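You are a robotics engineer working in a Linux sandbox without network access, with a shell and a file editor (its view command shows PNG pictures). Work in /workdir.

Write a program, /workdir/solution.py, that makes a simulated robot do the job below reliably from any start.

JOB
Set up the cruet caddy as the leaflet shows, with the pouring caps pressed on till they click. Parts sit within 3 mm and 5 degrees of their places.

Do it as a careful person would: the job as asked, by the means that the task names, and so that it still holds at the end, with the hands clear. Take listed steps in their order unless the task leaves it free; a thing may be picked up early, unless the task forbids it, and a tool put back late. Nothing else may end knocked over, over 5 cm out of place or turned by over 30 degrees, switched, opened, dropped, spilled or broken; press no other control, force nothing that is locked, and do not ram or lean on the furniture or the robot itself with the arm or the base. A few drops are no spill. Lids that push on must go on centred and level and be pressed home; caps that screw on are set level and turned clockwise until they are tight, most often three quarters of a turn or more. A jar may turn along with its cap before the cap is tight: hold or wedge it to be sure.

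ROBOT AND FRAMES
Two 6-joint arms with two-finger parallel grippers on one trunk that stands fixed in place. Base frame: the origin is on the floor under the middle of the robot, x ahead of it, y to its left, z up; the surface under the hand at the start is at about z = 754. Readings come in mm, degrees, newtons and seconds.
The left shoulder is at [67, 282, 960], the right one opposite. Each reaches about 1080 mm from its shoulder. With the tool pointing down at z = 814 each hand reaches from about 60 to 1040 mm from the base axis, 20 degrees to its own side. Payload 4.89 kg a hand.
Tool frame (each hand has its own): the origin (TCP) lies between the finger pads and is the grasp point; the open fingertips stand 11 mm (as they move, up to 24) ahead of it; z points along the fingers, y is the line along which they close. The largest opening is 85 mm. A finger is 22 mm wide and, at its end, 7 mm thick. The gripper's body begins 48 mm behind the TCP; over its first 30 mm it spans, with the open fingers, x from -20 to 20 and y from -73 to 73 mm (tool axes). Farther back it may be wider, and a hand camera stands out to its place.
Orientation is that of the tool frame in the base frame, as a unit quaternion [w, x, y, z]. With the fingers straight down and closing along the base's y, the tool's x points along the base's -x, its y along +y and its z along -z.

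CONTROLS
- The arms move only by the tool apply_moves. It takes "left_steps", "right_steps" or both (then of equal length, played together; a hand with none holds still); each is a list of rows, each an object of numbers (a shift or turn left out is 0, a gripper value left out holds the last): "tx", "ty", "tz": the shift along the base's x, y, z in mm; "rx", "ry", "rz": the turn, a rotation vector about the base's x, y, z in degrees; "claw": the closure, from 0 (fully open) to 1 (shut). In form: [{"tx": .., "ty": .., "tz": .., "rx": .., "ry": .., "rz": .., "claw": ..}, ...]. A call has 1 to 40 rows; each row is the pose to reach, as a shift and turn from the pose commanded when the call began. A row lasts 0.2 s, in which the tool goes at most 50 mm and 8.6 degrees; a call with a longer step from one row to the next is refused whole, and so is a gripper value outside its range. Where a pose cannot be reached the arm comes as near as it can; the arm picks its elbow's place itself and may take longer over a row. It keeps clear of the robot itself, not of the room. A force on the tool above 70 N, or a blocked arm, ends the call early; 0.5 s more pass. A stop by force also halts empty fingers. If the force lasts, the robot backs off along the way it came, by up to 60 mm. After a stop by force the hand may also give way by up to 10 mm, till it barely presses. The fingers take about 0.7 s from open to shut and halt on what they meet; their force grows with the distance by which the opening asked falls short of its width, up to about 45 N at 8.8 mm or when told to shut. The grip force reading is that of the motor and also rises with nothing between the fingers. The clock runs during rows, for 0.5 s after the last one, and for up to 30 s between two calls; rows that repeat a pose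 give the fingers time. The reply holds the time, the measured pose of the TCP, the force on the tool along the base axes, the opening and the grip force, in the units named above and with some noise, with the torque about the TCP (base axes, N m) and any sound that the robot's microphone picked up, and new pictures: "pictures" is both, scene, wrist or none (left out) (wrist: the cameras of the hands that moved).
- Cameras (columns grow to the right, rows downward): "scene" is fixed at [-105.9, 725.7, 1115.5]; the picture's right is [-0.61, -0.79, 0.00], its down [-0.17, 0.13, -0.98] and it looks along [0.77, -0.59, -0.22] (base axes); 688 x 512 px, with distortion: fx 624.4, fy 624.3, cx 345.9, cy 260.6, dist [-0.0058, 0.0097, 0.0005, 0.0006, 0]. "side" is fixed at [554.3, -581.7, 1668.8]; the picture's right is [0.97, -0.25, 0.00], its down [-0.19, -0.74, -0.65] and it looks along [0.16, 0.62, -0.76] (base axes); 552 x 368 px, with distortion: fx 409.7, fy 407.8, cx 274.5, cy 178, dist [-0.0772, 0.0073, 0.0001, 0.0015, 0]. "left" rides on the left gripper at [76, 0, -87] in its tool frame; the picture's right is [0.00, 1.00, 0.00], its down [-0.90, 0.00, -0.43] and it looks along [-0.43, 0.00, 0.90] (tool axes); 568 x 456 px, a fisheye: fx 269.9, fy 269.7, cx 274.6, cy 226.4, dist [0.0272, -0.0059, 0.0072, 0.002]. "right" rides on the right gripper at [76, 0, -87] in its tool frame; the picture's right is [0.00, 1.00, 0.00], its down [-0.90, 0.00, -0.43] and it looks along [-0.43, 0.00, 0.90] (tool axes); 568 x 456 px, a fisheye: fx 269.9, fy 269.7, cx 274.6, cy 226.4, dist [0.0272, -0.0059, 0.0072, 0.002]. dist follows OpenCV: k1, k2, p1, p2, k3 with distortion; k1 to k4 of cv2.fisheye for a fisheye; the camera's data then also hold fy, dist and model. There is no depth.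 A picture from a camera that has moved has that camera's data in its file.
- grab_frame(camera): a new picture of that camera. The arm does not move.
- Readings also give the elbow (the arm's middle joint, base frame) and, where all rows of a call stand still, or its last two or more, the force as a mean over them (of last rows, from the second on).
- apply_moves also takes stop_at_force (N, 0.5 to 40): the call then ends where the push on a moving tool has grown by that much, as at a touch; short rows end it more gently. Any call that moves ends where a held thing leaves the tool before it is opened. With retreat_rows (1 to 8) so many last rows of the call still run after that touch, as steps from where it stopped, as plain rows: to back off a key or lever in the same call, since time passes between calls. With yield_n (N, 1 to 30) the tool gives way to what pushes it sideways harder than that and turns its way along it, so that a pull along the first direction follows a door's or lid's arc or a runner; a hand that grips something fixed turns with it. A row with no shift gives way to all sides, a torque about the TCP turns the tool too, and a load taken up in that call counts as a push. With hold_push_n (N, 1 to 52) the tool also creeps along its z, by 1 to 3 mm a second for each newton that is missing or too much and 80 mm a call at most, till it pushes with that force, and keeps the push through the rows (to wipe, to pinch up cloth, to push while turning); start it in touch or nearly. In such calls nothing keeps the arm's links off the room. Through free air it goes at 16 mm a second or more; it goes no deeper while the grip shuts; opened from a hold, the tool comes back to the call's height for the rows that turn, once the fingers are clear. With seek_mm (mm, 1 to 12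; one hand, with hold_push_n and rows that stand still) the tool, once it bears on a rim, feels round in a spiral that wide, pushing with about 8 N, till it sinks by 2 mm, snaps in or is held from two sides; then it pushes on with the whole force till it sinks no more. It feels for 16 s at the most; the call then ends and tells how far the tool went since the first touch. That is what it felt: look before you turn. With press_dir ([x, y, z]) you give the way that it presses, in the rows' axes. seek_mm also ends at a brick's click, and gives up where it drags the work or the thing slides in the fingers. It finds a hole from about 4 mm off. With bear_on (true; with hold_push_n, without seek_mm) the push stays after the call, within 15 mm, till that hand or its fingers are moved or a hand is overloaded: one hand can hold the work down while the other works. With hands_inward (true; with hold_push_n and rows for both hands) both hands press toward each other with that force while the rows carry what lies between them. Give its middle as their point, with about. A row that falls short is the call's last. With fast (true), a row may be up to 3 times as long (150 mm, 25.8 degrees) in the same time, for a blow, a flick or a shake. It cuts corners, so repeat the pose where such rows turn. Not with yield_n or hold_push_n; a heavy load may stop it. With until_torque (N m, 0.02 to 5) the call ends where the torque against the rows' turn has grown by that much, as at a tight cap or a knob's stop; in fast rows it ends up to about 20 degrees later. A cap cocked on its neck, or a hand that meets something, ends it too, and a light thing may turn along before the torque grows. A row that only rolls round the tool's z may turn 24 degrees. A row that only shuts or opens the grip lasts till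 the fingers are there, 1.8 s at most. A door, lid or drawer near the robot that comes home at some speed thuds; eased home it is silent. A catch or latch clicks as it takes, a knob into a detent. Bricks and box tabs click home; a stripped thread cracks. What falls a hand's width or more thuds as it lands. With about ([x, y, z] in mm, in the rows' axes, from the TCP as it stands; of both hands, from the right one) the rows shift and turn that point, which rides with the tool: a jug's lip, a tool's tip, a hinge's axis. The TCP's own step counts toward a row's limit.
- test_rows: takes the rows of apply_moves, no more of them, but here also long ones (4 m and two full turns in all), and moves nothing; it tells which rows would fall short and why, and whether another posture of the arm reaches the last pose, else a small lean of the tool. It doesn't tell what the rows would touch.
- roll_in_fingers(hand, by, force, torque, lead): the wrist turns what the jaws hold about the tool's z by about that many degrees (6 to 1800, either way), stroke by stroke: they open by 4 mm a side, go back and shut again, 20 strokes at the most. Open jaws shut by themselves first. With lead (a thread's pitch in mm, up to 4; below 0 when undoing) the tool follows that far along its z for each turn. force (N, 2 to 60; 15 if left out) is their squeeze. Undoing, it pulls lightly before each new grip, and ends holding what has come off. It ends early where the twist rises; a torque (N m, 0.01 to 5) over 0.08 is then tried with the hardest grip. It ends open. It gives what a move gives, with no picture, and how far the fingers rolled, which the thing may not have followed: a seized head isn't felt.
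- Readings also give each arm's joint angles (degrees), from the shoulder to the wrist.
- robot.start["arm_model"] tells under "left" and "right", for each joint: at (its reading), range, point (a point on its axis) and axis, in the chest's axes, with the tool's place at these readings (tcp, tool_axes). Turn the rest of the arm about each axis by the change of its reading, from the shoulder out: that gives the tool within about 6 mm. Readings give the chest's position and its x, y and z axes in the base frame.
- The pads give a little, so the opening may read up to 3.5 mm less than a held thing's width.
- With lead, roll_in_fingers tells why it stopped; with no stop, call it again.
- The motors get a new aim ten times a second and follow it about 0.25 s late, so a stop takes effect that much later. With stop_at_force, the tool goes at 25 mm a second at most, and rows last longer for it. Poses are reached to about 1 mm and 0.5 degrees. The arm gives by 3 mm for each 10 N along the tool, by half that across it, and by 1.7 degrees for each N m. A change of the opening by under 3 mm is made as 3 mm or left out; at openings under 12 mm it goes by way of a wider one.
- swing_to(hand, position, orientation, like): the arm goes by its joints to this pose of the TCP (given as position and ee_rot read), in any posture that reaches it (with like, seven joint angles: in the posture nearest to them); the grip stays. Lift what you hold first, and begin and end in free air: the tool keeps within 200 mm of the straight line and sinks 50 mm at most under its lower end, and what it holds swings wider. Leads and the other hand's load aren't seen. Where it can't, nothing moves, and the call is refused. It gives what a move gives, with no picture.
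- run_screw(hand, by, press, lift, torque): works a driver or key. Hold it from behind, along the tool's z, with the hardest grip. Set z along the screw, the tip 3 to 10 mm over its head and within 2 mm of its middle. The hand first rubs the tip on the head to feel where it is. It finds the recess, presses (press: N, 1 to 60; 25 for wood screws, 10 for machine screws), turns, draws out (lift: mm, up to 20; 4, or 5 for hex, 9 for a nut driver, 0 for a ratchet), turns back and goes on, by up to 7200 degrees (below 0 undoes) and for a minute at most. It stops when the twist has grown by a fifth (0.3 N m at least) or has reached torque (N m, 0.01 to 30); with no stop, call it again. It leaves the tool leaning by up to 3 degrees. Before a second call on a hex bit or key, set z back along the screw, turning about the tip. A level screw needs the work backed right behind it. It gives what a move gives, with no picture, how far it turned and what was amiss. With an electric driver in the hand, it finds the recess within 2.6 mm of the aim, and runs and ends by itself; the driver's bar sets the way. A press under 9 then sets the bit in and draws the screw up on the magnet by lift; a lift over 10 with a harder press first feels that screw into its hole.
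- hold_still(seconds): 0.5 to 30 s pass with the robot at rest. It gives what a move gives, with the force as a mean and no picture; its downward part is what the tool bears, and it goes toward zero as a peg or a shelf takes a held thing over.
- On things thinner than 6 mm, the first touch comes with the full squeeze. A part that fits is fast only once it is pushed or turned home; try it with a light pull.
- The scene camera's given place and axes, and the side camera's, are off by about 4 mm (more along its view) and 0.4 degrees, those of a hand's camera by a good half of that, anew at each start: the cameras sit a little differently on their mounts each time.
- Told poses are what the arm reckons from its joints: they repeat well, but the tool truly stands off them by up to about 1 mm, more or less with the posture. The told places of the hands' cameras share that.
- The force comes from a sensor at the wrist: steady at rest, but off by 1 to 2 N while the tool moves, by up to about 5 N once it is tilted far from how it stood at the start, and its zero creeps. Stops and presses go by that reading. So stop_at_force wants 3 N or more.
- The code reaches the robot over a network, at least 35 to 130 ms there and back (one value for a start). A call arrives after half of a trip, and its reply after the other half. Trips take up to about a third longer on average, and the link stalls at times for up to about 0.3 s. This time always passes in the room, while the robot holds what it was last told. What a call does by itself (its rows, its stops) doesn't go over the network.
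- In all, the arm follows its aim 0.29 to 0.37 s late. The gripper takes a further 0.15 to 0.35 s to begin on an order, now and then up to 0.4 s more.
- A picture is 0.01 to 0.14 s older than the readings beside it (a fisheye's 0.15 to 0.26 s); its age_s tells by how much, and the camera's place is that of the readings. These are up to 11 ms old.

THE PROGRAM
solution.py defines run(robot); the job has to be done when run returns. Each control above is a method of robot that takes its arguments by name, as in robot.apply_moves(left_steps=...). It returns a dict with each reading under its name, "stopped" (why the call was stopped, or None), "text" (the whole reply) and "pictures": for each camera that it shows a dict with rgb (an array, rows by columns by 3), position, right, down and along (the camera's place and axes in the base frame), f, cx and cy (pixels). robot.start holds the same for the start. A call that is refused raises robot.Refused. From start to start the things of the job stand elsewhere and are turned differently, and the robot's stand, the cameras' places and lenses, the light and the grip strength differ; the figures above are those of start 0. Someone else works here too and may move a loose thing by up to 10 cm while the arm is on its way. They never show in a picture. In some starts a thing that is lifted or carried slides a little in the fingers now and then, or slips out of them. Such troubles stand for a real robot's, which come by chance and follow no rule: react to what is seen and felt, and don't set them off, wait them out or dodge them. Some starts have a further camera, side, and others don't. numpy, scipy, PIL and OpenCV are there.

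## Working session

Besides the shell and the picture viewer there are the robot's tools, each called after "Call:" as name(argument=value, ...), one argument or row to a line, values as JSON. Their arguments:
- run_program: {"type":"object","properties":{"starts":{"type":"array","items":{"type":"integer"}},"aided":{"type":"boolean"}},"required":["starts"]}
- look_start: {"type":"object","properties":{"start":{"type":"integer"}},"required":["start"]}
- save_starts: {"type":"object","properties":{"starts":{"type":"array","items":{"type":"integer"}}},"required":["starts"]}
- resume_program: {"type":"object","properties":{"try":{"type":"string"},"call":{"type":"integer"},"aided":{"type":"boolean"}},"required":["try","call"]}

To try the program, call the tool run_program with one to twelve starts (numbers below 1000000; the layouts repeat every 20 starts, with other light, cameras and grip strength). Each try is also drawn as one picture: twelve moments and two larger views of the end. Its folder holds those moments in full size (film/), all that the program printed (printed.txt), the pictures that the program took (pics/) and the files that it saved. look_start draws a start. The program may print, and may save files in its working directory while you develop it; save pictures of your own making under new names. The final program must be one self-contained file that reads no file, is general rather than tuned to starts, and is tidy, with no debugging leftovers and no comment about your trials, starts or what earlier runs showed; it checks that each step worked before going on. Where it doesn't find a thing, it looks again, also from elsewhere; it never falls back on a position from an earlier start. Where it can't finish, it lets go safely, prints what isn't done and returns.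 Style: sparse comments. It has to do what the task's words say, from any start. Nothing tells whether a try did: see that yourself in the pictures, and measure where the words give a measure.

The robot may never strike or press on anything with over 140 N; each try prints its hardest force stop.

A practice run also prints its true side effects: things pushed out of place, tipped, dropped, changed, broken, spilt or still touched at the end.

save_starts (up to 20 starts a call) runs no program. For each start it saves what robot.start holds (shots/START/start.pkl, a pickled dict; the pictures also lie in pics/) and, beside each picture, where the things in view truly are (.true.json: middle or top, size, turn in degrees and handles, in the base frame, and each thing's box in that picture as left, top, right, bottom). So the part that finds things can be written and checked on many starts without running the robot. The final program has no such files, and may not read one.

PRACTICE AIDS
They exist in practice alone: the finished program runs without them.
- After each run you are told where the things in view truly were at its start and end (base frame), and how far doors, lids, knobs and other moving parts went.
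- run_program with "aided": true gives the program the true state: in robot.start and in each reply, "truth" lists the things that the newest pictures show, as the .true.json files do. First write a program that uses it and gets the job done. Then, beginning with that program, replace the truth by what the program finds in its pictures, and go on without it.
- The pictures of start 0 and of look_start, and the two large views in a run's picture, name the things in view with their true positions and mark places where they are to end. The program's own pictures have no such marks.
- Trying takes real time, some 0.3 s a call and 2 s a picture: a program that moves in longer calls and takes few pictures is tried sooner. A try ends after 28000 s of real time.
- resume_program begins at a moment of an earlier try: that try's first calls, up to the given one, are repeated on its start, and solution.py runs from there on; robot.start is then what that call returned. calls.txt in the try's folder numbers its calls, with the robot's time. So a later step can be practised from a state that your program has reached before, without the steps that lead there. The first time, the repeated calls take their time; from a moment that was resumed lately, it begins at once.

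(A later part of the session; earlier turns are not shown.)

Call:
run_program(
  starts=[154,155,156,157,158],
  aided=true,
)

```text
start 154: the program ran to its end; ended at 1136 s after 252 calls; force stops 0; side effects: none; picture: runs/026_start154/film.png
truly, at the start (base frame, mm): cruet caddy middle [772.0, -6.0, 781.0], turned 81.0 degrees; long divider middle [677.0, 286.0, 792.0], turned -111.0 degrees; short divider middle [599.0, 317.0, 792.0], turned -111.0 degrees; number sign middle [832.0, 237.0, 836.0], turned -95.0 degrees; soy cruet middle [728.0, -173.0, 808.0], turned -73.0 degrees; vinegar cruet middle [587.0, 71.0, 808.0], turned 139.0 degrees; chilli pot middle [489.0, -172.0, 788.0], turned 47.0 degrees; chilli pot lid middle [815.0, -229.0, 772.0], turned 117.0 degrees; wipes carton middle [720.0, -336.0, 795.0], turned -61.0 degrees; pouring cap middle [636.0, -145.0, 771.0], turned -84.0 degrees; pouring cap middle [826.0, -403.0, 771.0], turned -171.0 degrees; divider rest middle [638.0, 301.0, 769.0], turned -111.0 degrees; sign rest middle [832.0, 237.0, 769.0], turned -95.0 degrees; leaflet middle [1018.0, 31.0, 891.0], turned -98.0 degrees
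truly, at the end (base frame, mm): cruet caddy middle [693.0, 78.0, 781.0], turned 86.0 degrees; long divider middle [702.0, 78.0, 792.0], turned 86.0 degrees; short divider middle [701.0, 64.0, 792.0], turned 176.0 degrees; number sign middle [894.0, 417.0, 762.0], turned -14.0 degrees; soy cruet middle [728.0, -173.0, 808.0], turned -73.0 degrees; vinegar cruet middle [439.0, 159.0, 808.0], turned 155.0 degrees; chilli pot middle [489.0, -172.0, 788.0], turned 47.0 degrees; chilli pot lid middle [815.0, -229.0, 772.0], turned 117.0 degrees; wipes carton middle [720.0, -336.0, 795.0], turned -61.0 degrees; pouring cap middle [636.0, -145.0, 771.0], turned -84.0 degrees; pouring cap middle [826.0, -403.0, 771.0], turned -171.0 degrees
Not done: number sign

start 155: the program ran to its end; ended at 1227 s after 331 calls; force stops 1, the hardest at 70 N; side effects: none; picture: runs/026_start155/film.png
truly, at the start (base frame, mm): cruet caddy middle [666.0, 139.0, 775.0], turned 88.0 degrees; long divider middle [637.0, 386.0, 786.0], turned -61.0 degrees; short divider middle [564.0, 345.0, 786.0], turned -61.0 degrees; number sign middle [752.0, 435.0, 830.0], turned -98.0 degrees; soy cruet middle [519.0, -42.0, 802.0], turned 156.0 degrees; vinegar cruet middle [863.0, -48.0, 802.0], turned 50.0 degrees; chilli pot middle [472.0, -237.0, 782.0], turned 48.0 degrees; chilli pot lid middle [716.0, -101.0, 767.0], turned -69.0 degrees; wipes carton middle [904.0, -124.0, 790.0], turned -168.0 degrees; pouring cap middle [721.0, -274.0, 765.0], turned -31.0 degrees; pouring cap middle [766.0, -388.0, 765.0], turned -46.0 degrees; divider rest middle [600.0, 366.0, 763.0], turned -61.0 degrees; sign rest middle [752.0, 435.0, 763.0], turned -98.0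 degrees
truly, at the end (base frame, mm): cruet caddy middle [638.0, 137.0, 775.0], turned 89.0 degrees; long divider middle [647.0, 136.0, 786.0], turned 89.0 degrees; short divider middle [647.0, 123.0, 786.0], turned 0.0 degrees; number sign middle [567.0, 137.0, 830.0], turned 90.0 degrees; soy cruet middle [519.0, -42.0, 802.0], turned 156.0 degrees; vinegar cruet middle [863.0, -48.0, 802.0], turned 50.0 degrees; chilli pot middle [472.0, -237.0, 782.0], turned 48.0 degrees; chilli pot lid middle [716.0, -101.0, 767.0], turned -69.0 degrees; wipes carton middle [904.0, -124.0, 790.0], turned -168.0 degrees; pouring cap middle [721.0, -274.0, 765.0], turned -31.0 degrees; pouring cap middle [766.0, -388.0, 765.0], turned -46.0 degrees; divider rest middle [600.0, 366.0, 763.0], turned -61.0 degrees
The caddy is set up.

start 156: the program ran to its end; ended at 468 s after 168 calls; force stops 0; side effects: none; picture: runs/026_start156/film.png
truly, at the start (base frame, mm): cruet caddy middle [558.0, 23.0, 772.0], turned 99.0 degrees; long divider middle [635.0, 316.0, 783.0], turned -83.0 degrees; short divider middle [551.0, 306.0, 783.0], turned -83.0 degrees; number sign middle [727.0, 226.0, 827.0], turned -72.0 degrees; soy cruet middle [728.0, -37.0, 799.0], turned -46.0 degrees; vinegar cruet middle [631.0, -156.0, 799.0], turned -1.0 degrees; chilli pot middle [517.0, -298.0, 779.0], turned -151.0 degrees; chilli pot lid middle [840.0, -236.0, 763.0], turned 4.0 degrees; wipes carton middle [702.0, -424.0, 786.0], turned 41.0 degrees; pouring cap middle [617.0, -320.0, 762.0], turned 45.0 degrees; pouring cap middle [722.0, -297.0, 762.0], turned -92.0 degrees; sign rest middle [727.0, 226.0, 760.0], turned -72.0 degrees; divider rest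 middle [593.0, 311.0, 760.0], turned -83.0 degrees; leaflet middle [951.0, 101.0, 882.0], turned -84.0 degrees
truly, at the end (base frame, mm): cruet caddy middle [557.0, 24.0, 772.0], turned 99.0 degrees; long divider middle [567.0, 25.0, 783.0], turned 99.0 degrees; short divider middle [569.0, 11.0, 783.0], turned 9.0 degrees; number sign middle [488.0, 13.0, 827.0], turned 99.0 degrees; soy cruet middle [728.0, -37.0, 799.0], turned -46.0 degrees; vinegar cruet middle [631.0, -156.0, 799.0], turned -1.0 degrees; chilli pot middle [517.0, -298.0, 779.0], turned -151.0 degrees; chilli pot lid middle [840.0, -236.0, 763.0], turned 4.0 degrees; wipes carton middle [702.0, -424.0, 786.0], turned 41.0 degrees; pouring cap middle [617.0, -320.0, 762.0], turned 45.0 degrees; pouring cap middle [722.0, -297.0, 762.0], turned -92.0 degrees; divider rest middle [593.0, 311.0, 760.0], turned -84.0 degrees
The caddy is set up.

start 157: the program ran to its end; ended at 745 s after 251 calls; force stops 0; side effects: none; picture: runs/026_start157/film.png
truly, at the start (base frame, mm): cruet caddy middle [742.0, 184.0, 779.0], turned -84.0 degrees; long divider middle [580.0, 438.0, 790.0], turned -79.0 degrees; short divider middle [497.0, 422.0, 790.0], turned -79.0 degrees; number sign middle [746.0, 433.0, 834.0], turned -116.0 degrees; soy cruet middle [537.0, 113.0, 806.0], turned 61.0 degrees; vinegar cruet middle [716.0, -138.0, 806.0], turned -33.0 degrees; chilli pot middle [673.0, -368.0, 786.0], turned 26.0 degrees; chilli pot lid middle [730.0, -268.0, 770.0], turned 157.0 degrees; wipes carton middle [610.0, -154.0, 793.0], turned -125.0 degrees; pouring cap middle [772.0, 39.0, 769.0], turned 160.0 degrees; pouring cap middle [514.0, -1.0, 769.0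], turned 41.0 degrees; sign rest middle [746.0, 433.0, 767.0], turned -116.0 degrees; divider rest middle [538.0, 430.0, 767.0], turned -79.0 degrees; leaflet middle [987.0, 162.0, 889.0], turned -94.0 degrees
truly, at the end (base frame, mm): cruet caddy middle [742.0, 184.0, 779.0], turned -84.0 degrees; long divider middle [733.0, 183.0, 790.0], turned -84.0 degrees; short divider middle [731.0, 197.0, 790.0], turned -174.0 degrees; number sign middle [811.0, 192.0, 834.0], turned 96.0 degrees; soy cruet middle [537.0, 113.0, 806.0], turned 61.0 degrees; vinegar cruet middle [716.0, -138.0, 806.0], turned -33.0 degrees; chilli pot middle [673.0, -368.0, 786.0], turned 26.0 degrees; chilli pot lid middle [730.0, -268.0, 770.0], turned 157.0 degrees; wipes carton middle [610.0, -154.0, 793.0], turned -125.0 degrees; pouring cap middle [772.0, 39.0, 769.0], turned 160.0 degrees; pouring cap middle [514.0, -1.0, 769.0], turned 41.0 degrees; divider rest middle [538.0, 430.0, 767.0], turned -79.0 degrees
The caddy is set up.

start 158: the program ran to its end; ended at 1163 s after 311 calls; force stops 0; side effects: none; picture: runs/026_start158/film.png
truly, at the start (base frame, mm): cruet caddy middle [659.0, 65.0, 766.0], turned -171.0 degrees; long divider middle [651.0, 343.0, 777.0], turned -112.0 degrees; short divider middle [573.0, 374.0, 777.0], turned -112.0 degrees; number sign middle [811.0, 326.0, 821.0], turned -107.0 degrees; soy cruet middle [732.0, -125.0, 793.0], turned -5.0 degrees; vinegar cruet middle [803.0, -245.0, 793.0], turned 47.0 degrees; chilli pot middle [489.0, -227.0, 773.0], turned 142.0 degrees; chilli pot lid middle [801.0, -363.0, 758.0], turned 15.0 degrees; wipes carton middle [610.0, -363.0, 781.0], turned 142.0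 degrees; pouring cap middle [834.0, 182.0, 756.0], turned -49.0 degrees; pouring cap middle [510.0, -20.0, 756.0], turned 50.0 degrees; divider rest middle [612.0, 359.0, 754.0], turned -112.0 degrees; sign rest middle [811.0, 326.0, 754.0], turned -107.0 degrees
truly, at the end (base frame, mm): cruet caddy middle [647.0, 62.0, 766.0], turned -171.0 degrees; long divider middle [646.0, 72.0, 777.0], turned -171.0 degrees; short divider middle [659.0, 74.0, 777.0], turned 99.0 degrees; number sign middle [631.0, 150.0, 813.0], turned 9.0 degrees; soy cruet middle [732.0, -125.0, 793.0], turned -5.0 degrees; vinegar cruet middle [803.0, -245.0, 793.0], turned 47.0 degrees; chilli pot middle [489.0, -227.0, 773.0], turned 142.0 degrees; chilli pot lid middle [801.0, -363.0, 758.0], turned 15.0 degrees; wipes carton middle [610.0, -363.0, 781.0], turned 142.0 degrees; pouring cap middle [441.0, 79.0, 756.0], turned -154.0 degrees; pouring cap middle [510.0, -20.0, 756.0], turned 50.0 degrees; divider rest middle [612.0, 359.0, 754.0], turned -112.0 degrees
Not done: number sign
```

```bash
cd /workdir && for d in runs/026_*; do echo $d; sed -n '/DROP/,$p' $d/log.txt | grep -E "anyhow|drag|tip|over|TROUBLE|== .*left|== .*right|\*" | grep -v "changed by as much" | awk '/anyhow/{a=$0;next} {if(a)print a;a="";print}' | sed -E 's/number sign //; s/\.[0-9]{2}([ )]|$)/\1/2g; s/anyhow/see/' | cut -c1-80 | tr '\n' ' '; echo; done
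```

```text
runs/026_start154
[99] TROUBLE DROP [111] see 0.86 (780 24 53) 89 [111] drag (18.82 118) 0 [130] see 0.73 (739 22 41) 90 [130] TROUBLE no hand can take the where it is [142] see 0.69 (739 22 42) 89 [142] TROUBLE no hand can take the where it is [154] see 0.72 (739 22 41) 90 [154] TROUBLE no hand can take the where it is [166] see 0.73 (739 22 40) 90 [166] TROUBLE no hand can take the where it is [179] see 0.65 (731 -13 57) 89 [179] drag (-113.46 -39) 0 [198] see 0.79 (732 -14 41) 89 [198] TROUBLE no hand can take the where it is [211] see 0.72 (785 24 53) 89 [211] drag (-90.59 78) 0 
runs/026_start155
[107] TROUBLE DROP [119] see 0.91 (681 278 40) 67 [119] drag (118.91 16) 0 [138] see 0.96 (711 290 33) 78 [138] drag (119.43 -11) 0 [144]   * {'stopped': 'stopped in row 11 (left hand): the force on the tool pass [145]   * {'stops so far': '1, the hardest at 70 N'} [146]   * {'stops so far': '1, the hardest at 70 N'} [147]   * {'stops so far': '1, the hardest at 70 N'} [148]   * {'stops so far': '1, the hardest at 70 N'} [149]   * {'stops so far': '1, the hardest at 70 N'} [150]   * {'stops so far': '1, the hardest at 70 N'} [151]   * {'stops so far': '1, the hardest at 70 N'} [152]   * {'stops so far': '1, the hardest at 70 N'} [152] see 0.88 (755 309 7) 93 [153]   * {'stops so far': '1, the hardest at 70 N'} [154]   * {'stops so far': '1, the hardest at 70 N'} [155]   * {'stops so far': '1, the hardest at 70 N'} [156]   * {'stops so far': '1, the hardest at 70 N'} [157]   * {'stops so far': '1, the hardest at 70 N'} [158]   * {'stops so far': '1, the hardest at 70 N'} [158] see 0.95 (755 310 7) 92 [158] drag (85.87 -83) 0 [159]   * {'stops so far': '1, the hardest at 70 N'} [160]   * {'stops so far': '1, the hardest at 70 N'} [161]   * {'stops so far': '1, the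 hardest at 70 N'} [163]   * {'stops so far': '1, the hardest at 70 N'} [164]   * {'stops so far': '1, the hardest at 70 N'} [165]   * {'stops so far': '1, the hardest at 70 N'} [166]   * {'stops so far': '1, the hardest at 70 N'} [167]   * {'stops so far': '1, the hardest at 70 N'} [168]   * {'stops so far': '1, the hardest at 70 N'} [169]   * {'stops so far': '1, the hardest at 70 N'} [170]   * {'stops so far': '1, the hardest at 70 N'} [171]   * {'stops so far': '1, the hardest at 70 N'} [171] see 0.94 (858 242 3) 90 [172]   * {'stops so far': '1, the hardest at 70 N'} [173]   * {'stops so far': '1, the hardest at 70 N'} [174]   * {'stops so far': '1, the hardest at 70 N'} [175]   * {'stops so far': '1, the hardest at 70 N'} [176]   * {'stops so far': '1, the hardest at 70 N'} [177]   * {'stops so far': '1, the hardest at 70 N'} [177] see 0.96 (858 242 3) 90 [177] drag (-51.73 -55) 5 [178]   * {'stops so far': '1, the hardest at 70 N'} [179]   * {'stops so far': '1, the hardest at 70 N'} [180]   * {'stops so far': '1, the hardest at 70 N'} [182]   * {'stops so far': '1, the hardest at 70 N'} [183]   * {'stops so far': '1, the hardest at 70 N'} [184]   * {'stops so far': '1, the hardest at 70 N'} [185]   * {'stops so far': '1, the hardest at 70 N'} [186]   * {'stops so far': '1, the hardest at 70 N'} [187]   * {'stops so far': '1, the hardest at 70 N'} [188]   * {'stops so far': '1, the hardest at 70 N'} [189]   * {'stops so far': '1, the hardest at 70 N'} [190]   * {'stops so far': '1, the hardest at 70 N'} [190] see 0.93 (807 188 3) 89 [191]   * {'stops so far': '1, the hardest at 70 N'} [192]   * {'stops so far': '1, the hardest at 70 N'} [193]   * {'stops so far': '1, the hardest at 70 N'} [194]   * {'stops so far': '1, the hardest at 70 N'} [195]   * {'stops so far':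 '1, the hardest at 70 N'} [196]   * {'stops so far': '1, the hardest at 70 N'} [196] see 0.92 (806 188 3) 90 [196] == tip [197]   * {'stops so far': '1, the hardest at 70 N'} [198]   * {'stops so far': '1, the hardest at 70 N'} [199]   * {'stops so far': '1, the hardest at 70 N'} [200] over 0.50 [201]   * {'stops so far': '1, the hardest at 70 N'} [202]   * {'stops so far': '1, the hardest at 70 N'} [203]   * {'stops so far': '1, the hardest at 70 N'} [204]   * {'stops so far': '1, the hardest at 70 N'} [205]   * {'stops so far': '1, the hardest at 70 N'} [206]   * {'stops so far': '1, the hardest at 70 N'} [207]   * {'stops so far': '1, the hardest at 70 N'} [208]   * {'stops so far': '1, the hardest at 70 N'} [209]   * {'stops so far': '1, the hardest at 70 N'} [210]   * {'stops so far': '1, the hardest at 70 N'} [211]   * {'stops so far': '1, the hardest at 70 N'} [212]   * {'stops so far': '1, the hardest at 70 N'} [213]   * {'stops so far': '1, the hardest at 70 N'} [214]   * {'stops so far': '1, the hardest at 70 N'} [215]   * {'stops so far': '1, the hardest at 70 N'} [216]   * {'stops so far': '1, the hardest at 70 N'} [217]   * {'stops so far': '1, the hardest at 70 N'} [218]   * {'stops so far': '1, the hardest at 70 N'} [219]   * {'stops so far': '1, the hardest at 70 N'} [220]   * {'stops so far': '1, the hardest at 70 N'} [220] see 0.88 (792 187 3) 89 [221]   * {'stops so far': '1, the hardest at 70 N'} [222]   * {'stops so far': '1, the hardest at 70 N'} [223]   * {'stops so far': '1, the hardest at 70 N'} [224]   * {'stops so far': '1, the hardest at 70 N'} [225]   * {'stops so far': '1, the hardest at 70 N'} [226]   * {'stops so far': '1, the hardest at 70 N'} [226] see 0.92 (793 188 3) 90 [226] == tip [227]   * {'stops so far': '1, the hardest at 70 N'}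 [228]   * {'stops so far': '1, the hardest at 70 N'} [229]   * {'stops so far': '1, the hardest at 70 N'} [230] over 0.68 [231]   * {'stops so far': '1, the hardest at 70 N'} [232]   * {'stops so far': '1, the hardest at 70 N'} [233]   * {'stops so far': '1, the hardest at 70 N'} [234]   * {'stops so far': '1, the hardest at 70 N'} [235]   * {'stops so far': '1, the hardest at 70 N'} [236]   * {'stops so far': '1, the hardest at 70 N'} [237]   * {'stops so far': '1, the hardest at 70 N'} [238]   * {'stops so far': '1, the hardest at 70 N'} [239]   * {'stops so far': '1, the hardest at 70 N'} [240]   * {'stops so far': '1, the hardest at 70 N'} [241]   * {'stops so far': '1, the hardest at 70 N'} [242]   * {'stops so far': '1, the hardest at 70 N'} [243]   * {'stops so far': '1, the hardest at 70 N'} [244]   * {'stops so far': '1, the hardest at 70 N'} [245]   * {'stops so far': '1, the hardest at 70 N'} [246]   * {'stops so far': '1, the hardest at 70 N'} [247]   * {'stops so far': '1, the hardest at 70 N'} [248]   * {'stops so far': '1, the hardest at 70 N'} [249]   * {'stops so far': '1, the hardest at 70 N'} [250]   * {'stops so far': '1, the hardest at 70 N'} [250] see 0.92 (785 187 3) 90 [251]   * {'stops so far': '1, the hardest at 70 N'} [252]   * {'stops so far': '1, the hardest at 70 N'} [253]   * {'stops so far': '1, the hardest at 70 N'} [254]   * {'stops so far': '1, the hardest at 70 N'} [255]   * {'stops so far': '1, the hardest at 70 N'} [256]   * {'stops so far': '1, the hardest at 70 N'} [256] see 0.96 (785 187 3) 89 [256] == tip [257]   * {'stops so far': '1, the hardest at 70 N'} [258]   * {'stops so far': '1, the hardest at 70 N'} [259]   * {'stops so far': '1, the hardest at 70 N'} [260] over 0.28 [261]   * {'stops so far': '1, the hardest at 70 N'}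 [262]   * {'stops so far': '1, the hardest at 70 N'} [263]   * {'stops so far': '1, the hardest at 70 N'} [264]   * {'stops so far': '1, the hardest at 70 N'} [265]   * {'stops so far': '1, the hardest at 70 N'} [266]   * {'stops so far': '1, the hardest at 70 N'} [267]   * {'stops so far': '1, the hardest at 70 N'} [268]   * {'stops so far': '1, the hardest at 70 N'} [269]   * {'stops so far': '1, the hardest at 70 N'} [270]   * {'stops so far': '1, the hardest at 70 N'} [271]   * {'stops so far': '1, the hardest at 70 N'} [272]   * {'stops so far': '1, the hardest at 70 N'} [273]   * {'stops so far': '1, the hardest at 70 N'} [274]   * {'stops so far': '1, the hardest at 70 N'} [275]   * {'stops so far': '1, the hardest at 70 N'} [276]   * {'stops so far': '1, the hardest at 70 N'} [277]   * {'stops so far': '1, the hardest at 70 N'} [278]   * {'stops so far': '1, the hardest at 70 N'} [279]   * {'stops so far': '1, the hardest at 70 N'} [280]   * {'stops so far': '1, the hardest at 70 N'} [280] see 0.98 (727 187 49) 89 [281]   * {'stops so far': '1, the hardest at 70 N'} [282]   * {'stops so far': '1, the hardest at 70 N'} [283]   * {'stops so far': '1, the hardest at 70 N'} [284]   * {'stops so far': '1, the hardest at 70 N'} [285]   * {'stops so far': '1, the hardest at 70 N'} [286]   * {'stops so far': '1, the hardest at 70 N'} [286] see 0.93 (726 188 49) 89 [286] == 38 ((85.63 left 8 14 37) (3 right 8 37 0)) [287]   * {'stops so far': '1, the hardest at 70 N'} [288]   * {'stops so far': '1, the hardest at 70 N'} [289]   * {'stops so far': '1, the hardest at 70 N'} [290]   * {'stops so far': '1, the hardest at 70 N'} [291]   * {'stops so far': '1, the hardest at 70 N'} [292]   * {'stops so far': '1, the hardest at 70 N'} [293]   * {'stops so far': '1, the hardest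 at 70 N'} [294]   * {'stops so far': '1, the hardest at 70 N'} [295]   * {'stops so far': '1, the hardest at 70 N'} [296]   * {'stops so far': '1, the hardest at 70 N'} [297]   * {'stops so far': '1, the hardest at 70 N'} [298]   * {'stops so far': '1, the hardest at 70 N'} [299]   * {'stops so far': '1, the hardest at 70 N'} [300]   * {'stops so far': '1, the hardest at 70 N'} [301]   * {'stops so far': '1, the hardest at 70 N'} [302]   * {'stops so far': '1, the hardest at 70 N'} [303]   * {'stops so far': '1, the hardest at 70 N'} [304]   * {'stops so far': '1, the hardest at 70 N'} [305]   * {'stops so far': '1, the hardest at 70 N'} [306]   * {'stops so far': '1, the hardest at 70 N'} [307]   * {'stops so far': '1, the hardest at 70 N'} [308]   * {'stops so far': '1, the hardest at 70 N'} [309]   * {'stops so far': '1, the hardest at 70 N'} [310]   * {'stops so far': '1, the hardest at 70 N'} [311]   * {'stops so far': '1, the hardest at 70 N'} [312]   * {'stops so far': '1, the hardest at 70 N'} [313]   * {'stops so far': '1, the hardest at 70 N'} [314]   * {'stops so far': '1, the hardest at 70 N'} [315]   * {'stops so far': '1, the hardest at 70 N'} [316]   * {'stops so far': '1, the hardest at 70 N'} [317]   * {'stops so far': '1, the hardest at 70 N'} [319]   * {'stops so far': '1, the hardest at 70 N'} [321]   * {'stops so far': '1, the hardest at 70 N'} [323]   * {'stops so far': '1, the hardest at 70 N'} [325]   * {'stops so far': '1, the hardest at 70 N'} [326]   * {'stops so far': '1, the hardest at 70 N'} [327]   * {'stops so far': '1, the hardest at 70 N'} [328]   * {'stops so far': '1, the hardest at 70 N'} [329]   * {'stops so far': '1, the hardest at 70 N'} [330]   * {'stops so far': '1, the hardest at 70 N'} [331]   * {'stops so far': '1, the hardest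 at 70 N'} 
runs/026_start156
[107] TROUBLE DROP [120] see 0.97 (573 -131 72) 111 [120] == 38 ((93.01 left 8 7 52) (4 right 8 52 0)) 
runs/026_start157
[99] TROUBLE DROP [111] see 0.92 (784 306 35) 61 [111] drag (-29.84 -3) 0 [130] see 0.96 (765 309 34) 65 [130] drag (57.73 16) 0 [149] see 0.92 (820 327 29) 89 [149] == 38 ((155.40 left 8 58 30) (43 right 8 30 45)) [221] == 38 ((7.96 left 8 0 0)) 
runs/026_start158
[98] TROUBLE DROP [110] see 0.88 (872 285 15) 99 [110] drag (-9.60 -28) 0 [128] see 0.89 (863 260 15) 99 [144] drag (-34.27 -115) 0 [164] see 0.85 (853 244 16) 99 [164] drag (-18.39 -57) 0 [183] see 0.92 (838 204 3) 90 [183] drag (-45.47 -68) -81 [202] see 0.93 (802 139 3) 90 [202] drag (-9.10 -2) -15 [221] see 0.85 (800 138 3) 90 [221] drag (-7.06 -1) -13 [240] see 0.93 (799 138 3) 90 [240] == tip [244] over 0.26 [270] see 0.96 (730 128 49) 89 [270] == 38 ((87.50 left 8 14 37) (3 right 8 37 0)) [310] TROUBLE the is not where it was 
```

```bash
cd /workdir; ls; wc -l src/*.py; cat build.sh release.sh seq.sh lg.sh; cat src/debug.py
```

```text
an.py
bias.py
build.sh
call.py
data
drops.py
e.py
ed.py
explore_base.py
fall.txt
fin.py
lg.sh
m1.py
m2.py
m3.py
m4.py
m5.py
m6.py
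m7.py
mc.txt
meas.py
picks.py
pics
plot.py
potlog.py
release.sh
rp.py
runs
s.py
scores.py
seq.sh
shots
slips.py
solution.py
src
src_v11
src_v16
src_v20
st.py
start0
t1.py
t115.py
t2.py
t3.py
t_cand.py
t_d.py
t_detect.py
t_fall.py
t_fall2.py
t_lib.py
t_mc.py
t_mk.py
t_plan.py
t_pot.py
t_rank.py
t_side.py
t_tip.py
t_tip2.py
t_true.py
t_v.py
truth.py
v
   46 src/debug.py
   33 src/dev_collect.py
   24 src/dev_drop.py
   22 src/dev_exp.py
   23 src/dev_over.py
   13 src/dev_resume.py
   26 src/dev_sign.py
  304 src/p1_geom.py
  438 src/p2_vision.py
  185 src/p3_arm.py
  876 src/p4_job.py
 1990 total
cat src/p1_geom.py src/p2_vision.py src/p3_arm.py src/p4_job.py "$@" src/debug.py > solution.py; python3 -c "
import solution"
cat src/p1_geom.py src/p2_vision.py src/p3_arm.py src/p4_job.py | grep -v '^ *LOG(' > solution.py
python3 -c "import solution" && grep -c LOG solution.py; wc -l solution.py
python3 fin.py "$@" | sed -E 's/TROUBLE (the )?//g; s/fell short: stopped in row//g; s/is not where it was/lost/g; s/no hand can take the [a-z ]*/nohand/g; s/\|?[0-9]{2,}\.[0-9][^|[]*/|X/g'
awk -F'[][]' -v a=$2 -v b=$3 '$2>=a && $2<=b' runs/$1/log.txt | grep -v -E "standing|changed by as much" | cut -c1-140


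import pickle, traceback, time as _time
_LINES = []
_REC = []
def _fmt(a):
    if isinstance(a, np.ndarray) and a.shape == (4, 4):
        return '<' + ' '.join('%.2f' % v for v in a[:3, 3]) + ' | ' + ' '.join('%.2f' % v for v in turn_of(a)) + '>'
    if isinstance(a, (np.ndarray, tuple, list)):
        return '(' + ' '.join(_fmt(v) for v in a) + ')'
    if isinstance(a, (float, np.floating)):
        return '%.2f' % a
    return str(a)
def LOG(*a):
    _LINES.append('[%d] ' % len(_REC) + ' '.join(_fmt(v) for v in a))
class _Spy:
    def __init__(s, r):
        s._r = r; s.start = r.start; s.Refused = r.Refused
    def __getattr__(s, n):
        def f(**k):
            r = getattr(s._r, n)(**k)
            c = dict(r)
            if c.get('pictures'):
                c['pictures'] = {h: dict(p, rgb=cv2.imencode('.png', np.asarray(p['rgb']))[1]) for h, p in r['pictures'].items()}
            _REC.append((n, k, c))
            if c.get('pictures'):
                _STATE[len(_REC)] = ([_pack(t) for t in _JOB[0].others()], {a.name: a.held and _pack(a.held) for a in _JOB[0].arms})
            x = {a: b for a, b in r.items() if b and a not in ('pictures', 'text', 'truth', 'time') and not a.startswith(('left', 'right', 'chest', 'stopped '))}
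            if 'stopped' in x: x['stopped'] = x['stopped'][:75]
            if x: LOG('  *', x)
            return r
        return f
_run, _init, _JOB, _STATE = run, Job.__init__, [], {}
_NM = {id(v): k for k, v in list(globals().items()) if isinstance(v, Shape)}
_pack = lambda t: (t.name, _NM.get(id(t.shape)), t.colour, t.pose)
Job.__init__ = lambda s, r: _JOB.insert(0, s) or _init(s, r)
def run(robot):
    t0 = _time.process_time()
    try:
        _run(_Spy(robot))
    except Exception:
        LOG(traceback.format_exc()); print(traceback.format_exc()[-600:])
    LOG('cpu', _time.process_time() - t0)
    open('log.txt', 'w').write('\n'.join(_LINES) + '\n')
    pickle.dump((robot.start, _REC), open('rec.pkl', 'wb'))
    pickle.dump((_STATE, {a.name: (a.camera.fix, a.camera.zoom, a.camera.mounts) for a in _JOB[0].arms}, _JOB[0].table), open('state.pkl', 'wb'))
```

```bash
cd /workdir; cat src/p1_geom.py
```

```text
"""Sets up the cruet caddy: dividers, sign, cruets, caps, pot, wipes and lid.

Every thing has a small solid model. Colour and outline find it in the hand cameras' pictures, an
edge fit gives its pose, and the same models keep the hands clear. Lengths are in mm, angles in
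degrees, poses are 4 x 4 matrices.
"""
import collections
import contextlib
import copy
import functools
import itertools
import operator

import cv2
import numpy as np
from scipy.ndimage import map_coordinates
from scipy.spatial import cKDTree
from scipy.spatial.transform import Rotation

UP = np.array([0.0, 0.0, 1.0])
first = operator.itemgetter(0)


# ---------------------------------------------------------------- frames

def frame(x=0.0, y=0.0, z=0.0, rx=0.0, ry=0.0, rz=0.0):
    pose = np.eye(4)
    pose[:3, :3] = cv2.Rodrigues(np.radians(np.array([rx, ry, rz], float)))[0]
    pose[:3, 3] = x, y, z
    return pose


def inv(pose):
    return np.linalg.inv(pose)


def apply(pose, points):
    return points @ pose[:3, :3].T + pose[:3, 3]


def turn_of(pose):
    return Rotation.from_matrix(pose[:3, :3]).as_rotvec(degrees=True)


def yaw_of(pose):
    return np.degrees(np.arctan2(pose[1, 0] - pose[0, 1], pose[0, 0] + pose[1, 1]))


def moved(pose, shift=(0, 0, 0), turn=(0, 0, 0), about=None):
    """The pose turned about a point (its own origin by default) and shifted, in base axes."""
    about = pose[:3, 3] if about is None else about
    return frame(*(about + shift), *turn) @ frame(*-about) @ pose


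def raised(pose, by):
    return frame(z=by) @ pose


def norm(vectors):
    return np.sqrt(np.sum(np.square(vectors), axis=-1))


def unit(vectors):
    return vectors / (norm(vectors)[..., None] + 1e-12)


def angle(a, b):
    return np.degrees(np.arccos(np.clip(unit(a) @ unit(b), -1, 1)))


def wrap(degrees):
    return (degrees + 180) % 360 - 180


def ramp(value, zero, one):
    return np.clip((value - zero) / (one - zero), 0, 1)


def spaced(low, high, step):
    count = max(1, round((high - low) / step))
    return low + (np.arange(count) + 0.5) * (high - low) / count


# ---------------------------------------------------------------- shapes

def box(half_x, half_y, bottom, top, x=0.0, y=0.0):
    return np.array([[x - half_x, y - half_y, bottom], [x + half_x, y + half_y, top]], float)


def carve(block, *holes):
    """What the holes leave of a box, as a list of boxes."""
    pieces = [block]
    for hole in holes:
        kept = []
        for piece in pieces:
            if (piece[0] >= hole[1]).any() or (piece[1] <= hole[0]).any():
                kept.append(piece)
                continue
            for axis, end in itertools.product((2, 1, 0), (0, 1)):
                if piece[0, axis] < hole[end, axis] < piece[1, axis]:
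                    kept.append(piece.copy())
                    kept[-1][1 - end, axis] = piece[end, axis] = hole[end, axis]
        pieces = kept
    return pieces


def box_distance(points, boxes):
    out = np.maximum(boxes[:, 0] - points[:, None], points[:, None] - boxes[:, 1])
    return (norm(np.maximum(out, 0)) + np.minimum(out.max(2), 0)).min(1)


def ray_spans(points, rays, boxes):
    """Where each ray, from 0 to 1, enters and leaves each box."""
    rays = np.where(np.abs(rays) < 1e-9, 1e-9, rays)[:, None]
    a, b = (boxes[:, 0] - points[:, None]) / rays, (boxes[:, 1] - points[:, None]) / rays
    return np.maximum(np.minimum(a, b).max(2), 0), np.minimum(np.maximum(a, b).min(2), 1)


class Shape:
    """Boxes and a turned part, given as (radius, height) pairs. The origin is under its middle."""

    def __init__(self, boxes=(), profile=(), bores=()):
        self.boxes = np.array(boxes, float).reshape(-1, 2, 3)
        self.profile = np.array(profile, float).reshape(-1, 2)
        self.bores = bores
        self.round = not len(boxes)
        corners = list(self.boxes.reshape(-1, 3))
        corners += [(s * r, s * r, z) for r, z in profile for s in (-1, 1)]
        self.bounds = np.array([np.min(corners, 0), np.max(corners, 0)])
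        self.centre = self.bounds.mean(0)
        self.size = self.bounds[1] - self.bounds[0]
        self.radius = norm(self.size) / 2

    def distance(self, points):
        """Distance from the surface, negative inside."""
        out = np.full(len(points), np.inf)
        if len(self.boxes):
            out = box_distance(points, self.boxes)
        if len(self.profile):
            radii, heights = self.profile.T
            line = np.vstack([(0, heights[0]), self.profile, (0, heights[-1])])
            spots = np.c_[norm(points[:, :2]), points[:, 2]]
            step, off = np.diff(line, axis=0), spots[:, None] - line[:-1]
            part = np.clip((off * step).sum(2) / norm(step) ** 2, 0, 1)
            gap = norm(off - part[..., None] * step).min(1)
            out = np.minimum(out, np.where(self.in_turned(points), -gap, gap))
        return out

    def in_turned(self, points):
        radii, heights = self.profile.T
        return norm(points[..., :2]) < np.interp(points[..., 2], heights, radii, 0, 0)

    def hides(self, points, eye):
        hidden = np.zeros(len(points), bool)
        enter, leave = ray_spans(points, eye - points, self.bounds[None])
        near = np.flatnonzero(enter < leave)
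        points, rays = points[near], eye - points[near]
        if len(near) and len(self.boxes):
            hidden[near] = np.less(*ray_spans(points, rays, self.boxes)).any(1)
        if len(near) and len(self.profile):
            steps = enter[near] + (leave - enter)[near] * np.linspace(0.1, 0.98, 14) ** 1.5
            hidden[near] |= self.in_turned(points[:, None] + steps[..., None] * rays[:, None]).any(1)
        return hidden

    def creases(self):
        """Rows of point, direction and outward normal along the sharp edges."""
        rows, axes, step = [], np.eye(3), np.clip(self.radius / 25, 1.5, 6)
        for piece, k, i, j in itertools.product(self.boxes, range(3), (0, 1), (0, 1)):
            u, v = axes[k - 2] * (2 * i - 1), axes[k - 1] * (2 * j - 1)
            points = piece[i] * abs(u) + piece[j] * abs(v)
            points = points + np.outer(spaced(*piece[:, k], step), axes[k])
            sides = np.array([u + v, u - v, v - u])
            free = np.array([self.distance(points + 0.1 * side) > 0 for side in sides]).T
            rows += [(p, axes[k], unit(f @ sides)) for p, f in zip(points, free) if f.sum() % 2]
        normals = np.vstack([(0, -1), self.flank_normals(), (0, 1)])
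        rings = [(*p, *unit(a + b)) for p, a, b in zip(self.profile, normals, normals[1:])
                 if a[0] * b[1] - a[1] * b[0] > 0.4]
        rings += [(r, z, 0, np.sign(z - self.centre[2])) for r, z in self.bores]
        for r, z, outward, upward in rings:
            for a in spaced(0, 2 * np.pi, step / r):
                e = np.array([np.cos(a), np.sin(a), 0])
                rows.append((r * e + z * UP, np.cross(UP, e), outward * e + upward * UP))
        return np.array(rows)

    def flank_normals(self):
        return unit(np.diff(self.profile, axis=0))[:, ::-1] * (1, -1)

    def edges(self, eye):
        """The creases and, as the eye sees it, the outline of the turned part."""
        rows = []
        for low, high, (outward, upward) in zip(self.profile, self.profile[1:], self.flank_normals()):
            cosine = (low[0] - upward * (eye[2] - low[1]) / outward) / (norm(eye[:2]) + 1e-9)
            for side in (-1, 1) if abs(cosine) < 1 else ():
                a = np.arctan2(eye[1], eye[0]) + side * np.arccos(cosine)
                plane = np.array([[np.cos(a), np.sin(a), 0], UP])
                along = unit(high - low)
                rows += [np.array([low + s * along, along, (outward, upward)]) @ plane
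                         for s in spaced(0, norm(high - low), 1.5)]
        return np.concatenate([self.creases, np.reshape(rows, (-1, 3, 3))]).transpose(1, 0, 2)

    def skin(self):
        """Points all over the surface."""
        points, step = [], np.clip(self.radius / 8, 4, 10)

        def span(low, high):
            return np.linspace(low, high, 2 + int(norm(np.atleast_1d(high - low)) / step))

        for piece in self.boxes:
            points += list(itertools.product(*(span(*ends) for ends in piece.T)))
        if len(self.profile):
            line = np.vstack([(1, self.profile[0, 1]), self.profile, (1, self.profile[-1, 1])])
            for r, z in np.vstack([span(a, b)[1:] for a, b in zip(line, line[1:])]):
                turns = np.linspace(0, 2 * np.pi, 4 * int(2 + 1.5 * r / step), endpoint=False)
                points += [(r * np.cos(a), r * np.sin(a), z) for a in turns]
        points = np.array(points)
        return points[self.distance(points) > -0.01]


def fingertip(opening):
    """How far ahead of the TCP the fingers end."""
    return np.sqrt(57.15 ** 2 - (opening / 2 - 6.2) ** 2) - 33.1


@functools.lru_cache(None)
def hand_shape(opening, margin=0.0):
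    """The gripper in the tool frame; with a margin, only what its own camera can see of it."""
    half, tip = opening / 2, fingertip(opening)
    boxes = [box(30, 42, -100, -61)]
    for s in (-1, 1):
        boxes += [box(11, 3.7, tip - 38, tip, y=s * (half + 3.7)),
                  box(7, 3.3, tip - 48, tip - 4, y=s * (half + 10.7)),
                  box(19.5, 7, tip - 62, tip - 46, y=s * (half + 7)),
                  box(19.5, 10, -78, tip - 58, y=s * (half * 0.7 + 8)),
                  box(14, 9, -78, tip - 46, y=s * (half + 23)),
                  box(14, 16, -100, tip - 72, y=s * (half * 0.4 + 41))]
    if margin:
        return Shape([piece + [[-margin], [margin]] for piece in boxes])
    return Shape(boxes + [box(34, 16, -125, -82, x=71), box(10, 22, -123, -83, x=-46)],
                 [(40, -195), (40, -100)])


RIM, FLOOR = 46, 8
CADDY = Shape(carve(box(89, 84.5, 0, RIM), box(79, 65, FLOOR, 99, y=-9.5), box(51, 4.5, FLOOR, 99, y=70),
                    box(83, 3.5, FLOOR, 99, y=-9.5), box(3.5, 69, FLOOR, 99, x=-14, y=-9.5)))
LONG_DIVIDER = Shape(carve(box(82.5, 3, 0, 52), box(3.5, 9, 26, 99, x=-14)))
SHORT_DIVIDER = Shape(carve(box(68.5, 3, 0, 52), box(3.5, 9, -9, 26)))
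SIGN = Shape([box(50, 4, 0, 140)])
CRUET = Shape(profile=[(24.3, 0.6), (24.4, 67.3), (12.5, 88), (12.3, 99.8)], bores=[(7.9, 100)])
CAP = Shape(profile=[(16.6, 0), (16.6, 16.7), (5.2, 19), (3, 25.3)], bores=[(13, 0)])
POT = Shape(carve(box(38.5, 25.6, 0.3, 59.9), box(35.4, 22.4, 3.6, 99)))
LID = Shape([box(38.7, 25.7, 7.5, 11), box(34.5, 21.5, 0, 7.5)], [(7.2, 11), (9.2, 16), (10, 24), (9.4, 27.9)])
CARTON = Shape([box(40, 25, 0, 75)])
LEAFLET = Shape([box(210, 1, 0, 297, y=1)])
LEAFLET_LEAN = frame(rx=-27)
EASEL = Shape([box(205, 90, 0, 6, y=103), box(205, 55, 0, 90, y=110), box(205, 22, 0, 180, y=122)])
REST_FLOOR = 8
# Pairs of a lighter and a darker spot that tell top from bottom: hollows and print.
MARKS = {
    CAP: [apply(frame(rz=yaw), np.array([(15, 0, -0.3), (10, 0, -0.3)])) for yaw in range(0, 360, 20)],
    POT: [[(32 * x, 22 * y, z), (35 * x, 18 * y, z)] for x in (-1, 1) for y in (-1, 1) for z in range(20, 58, 3)],
    CARTON: [[(x, y, 6), (x, y, 69)] for x in range(-30, 31, 6) for y in (-25.3, 25.3)],
    SIGN: [[(3 * x, y, z), (x, y, z)] for x in (-10, -8, 8, 10) for y in (-4.3, 4.3) for z in range(78, 132, 2)],
}


def rest_shape(plate):
    """The base and the rails that hold a plate, in the plate's frame."""
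    rails = [box(50, 3, 0, 14, y=s * (plate.size[1] / 2 + 3.6)) for s in (-1, 1)]
    return Shape(rails + [box(60 if plate is SIGN else 95, 30, -REST_FLOOR, -0.5)])


class Thing:
    def __init__(self, name, shape, colour=None, pose=None):
        self.name, self.shape, self.colour, self.pose = name, shape, colour, pose

    def at(self, pose):
        return Thing(self.name, self.shape, self.colour, pose)

    @property
    def centre(self):
        return apply(self.pose, self.shape.centre)

    @property
    def skin(self):
        return apply(self.pose, self.shape.skin)

    def hides(self, points, eye):
        back = inv(self.pose)
        return self.shape.hides(apply(back, points), apply(back, eye))


def clearance(points, things, enough=25.0):
    """The least distance from the points to the things, up to what is enough."""
    low, high = points.min(0), points.max(0)
    for thing in things:
        centre, bounds = thing.centre, thing.shape.bounds
        if norm(np.clip(centre, low, high) - centre) < thing.shape.radius + enough:
            local, reach = apply(inv(thing.pose), points), max(enough, 0)
            local = local[((local > bounds[0] - reach) & (local < bounds[1] + reach)).all(1)]
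            if len(local):
                enough = min(enough, thing.shape.distance(local).min())
    return enough
```

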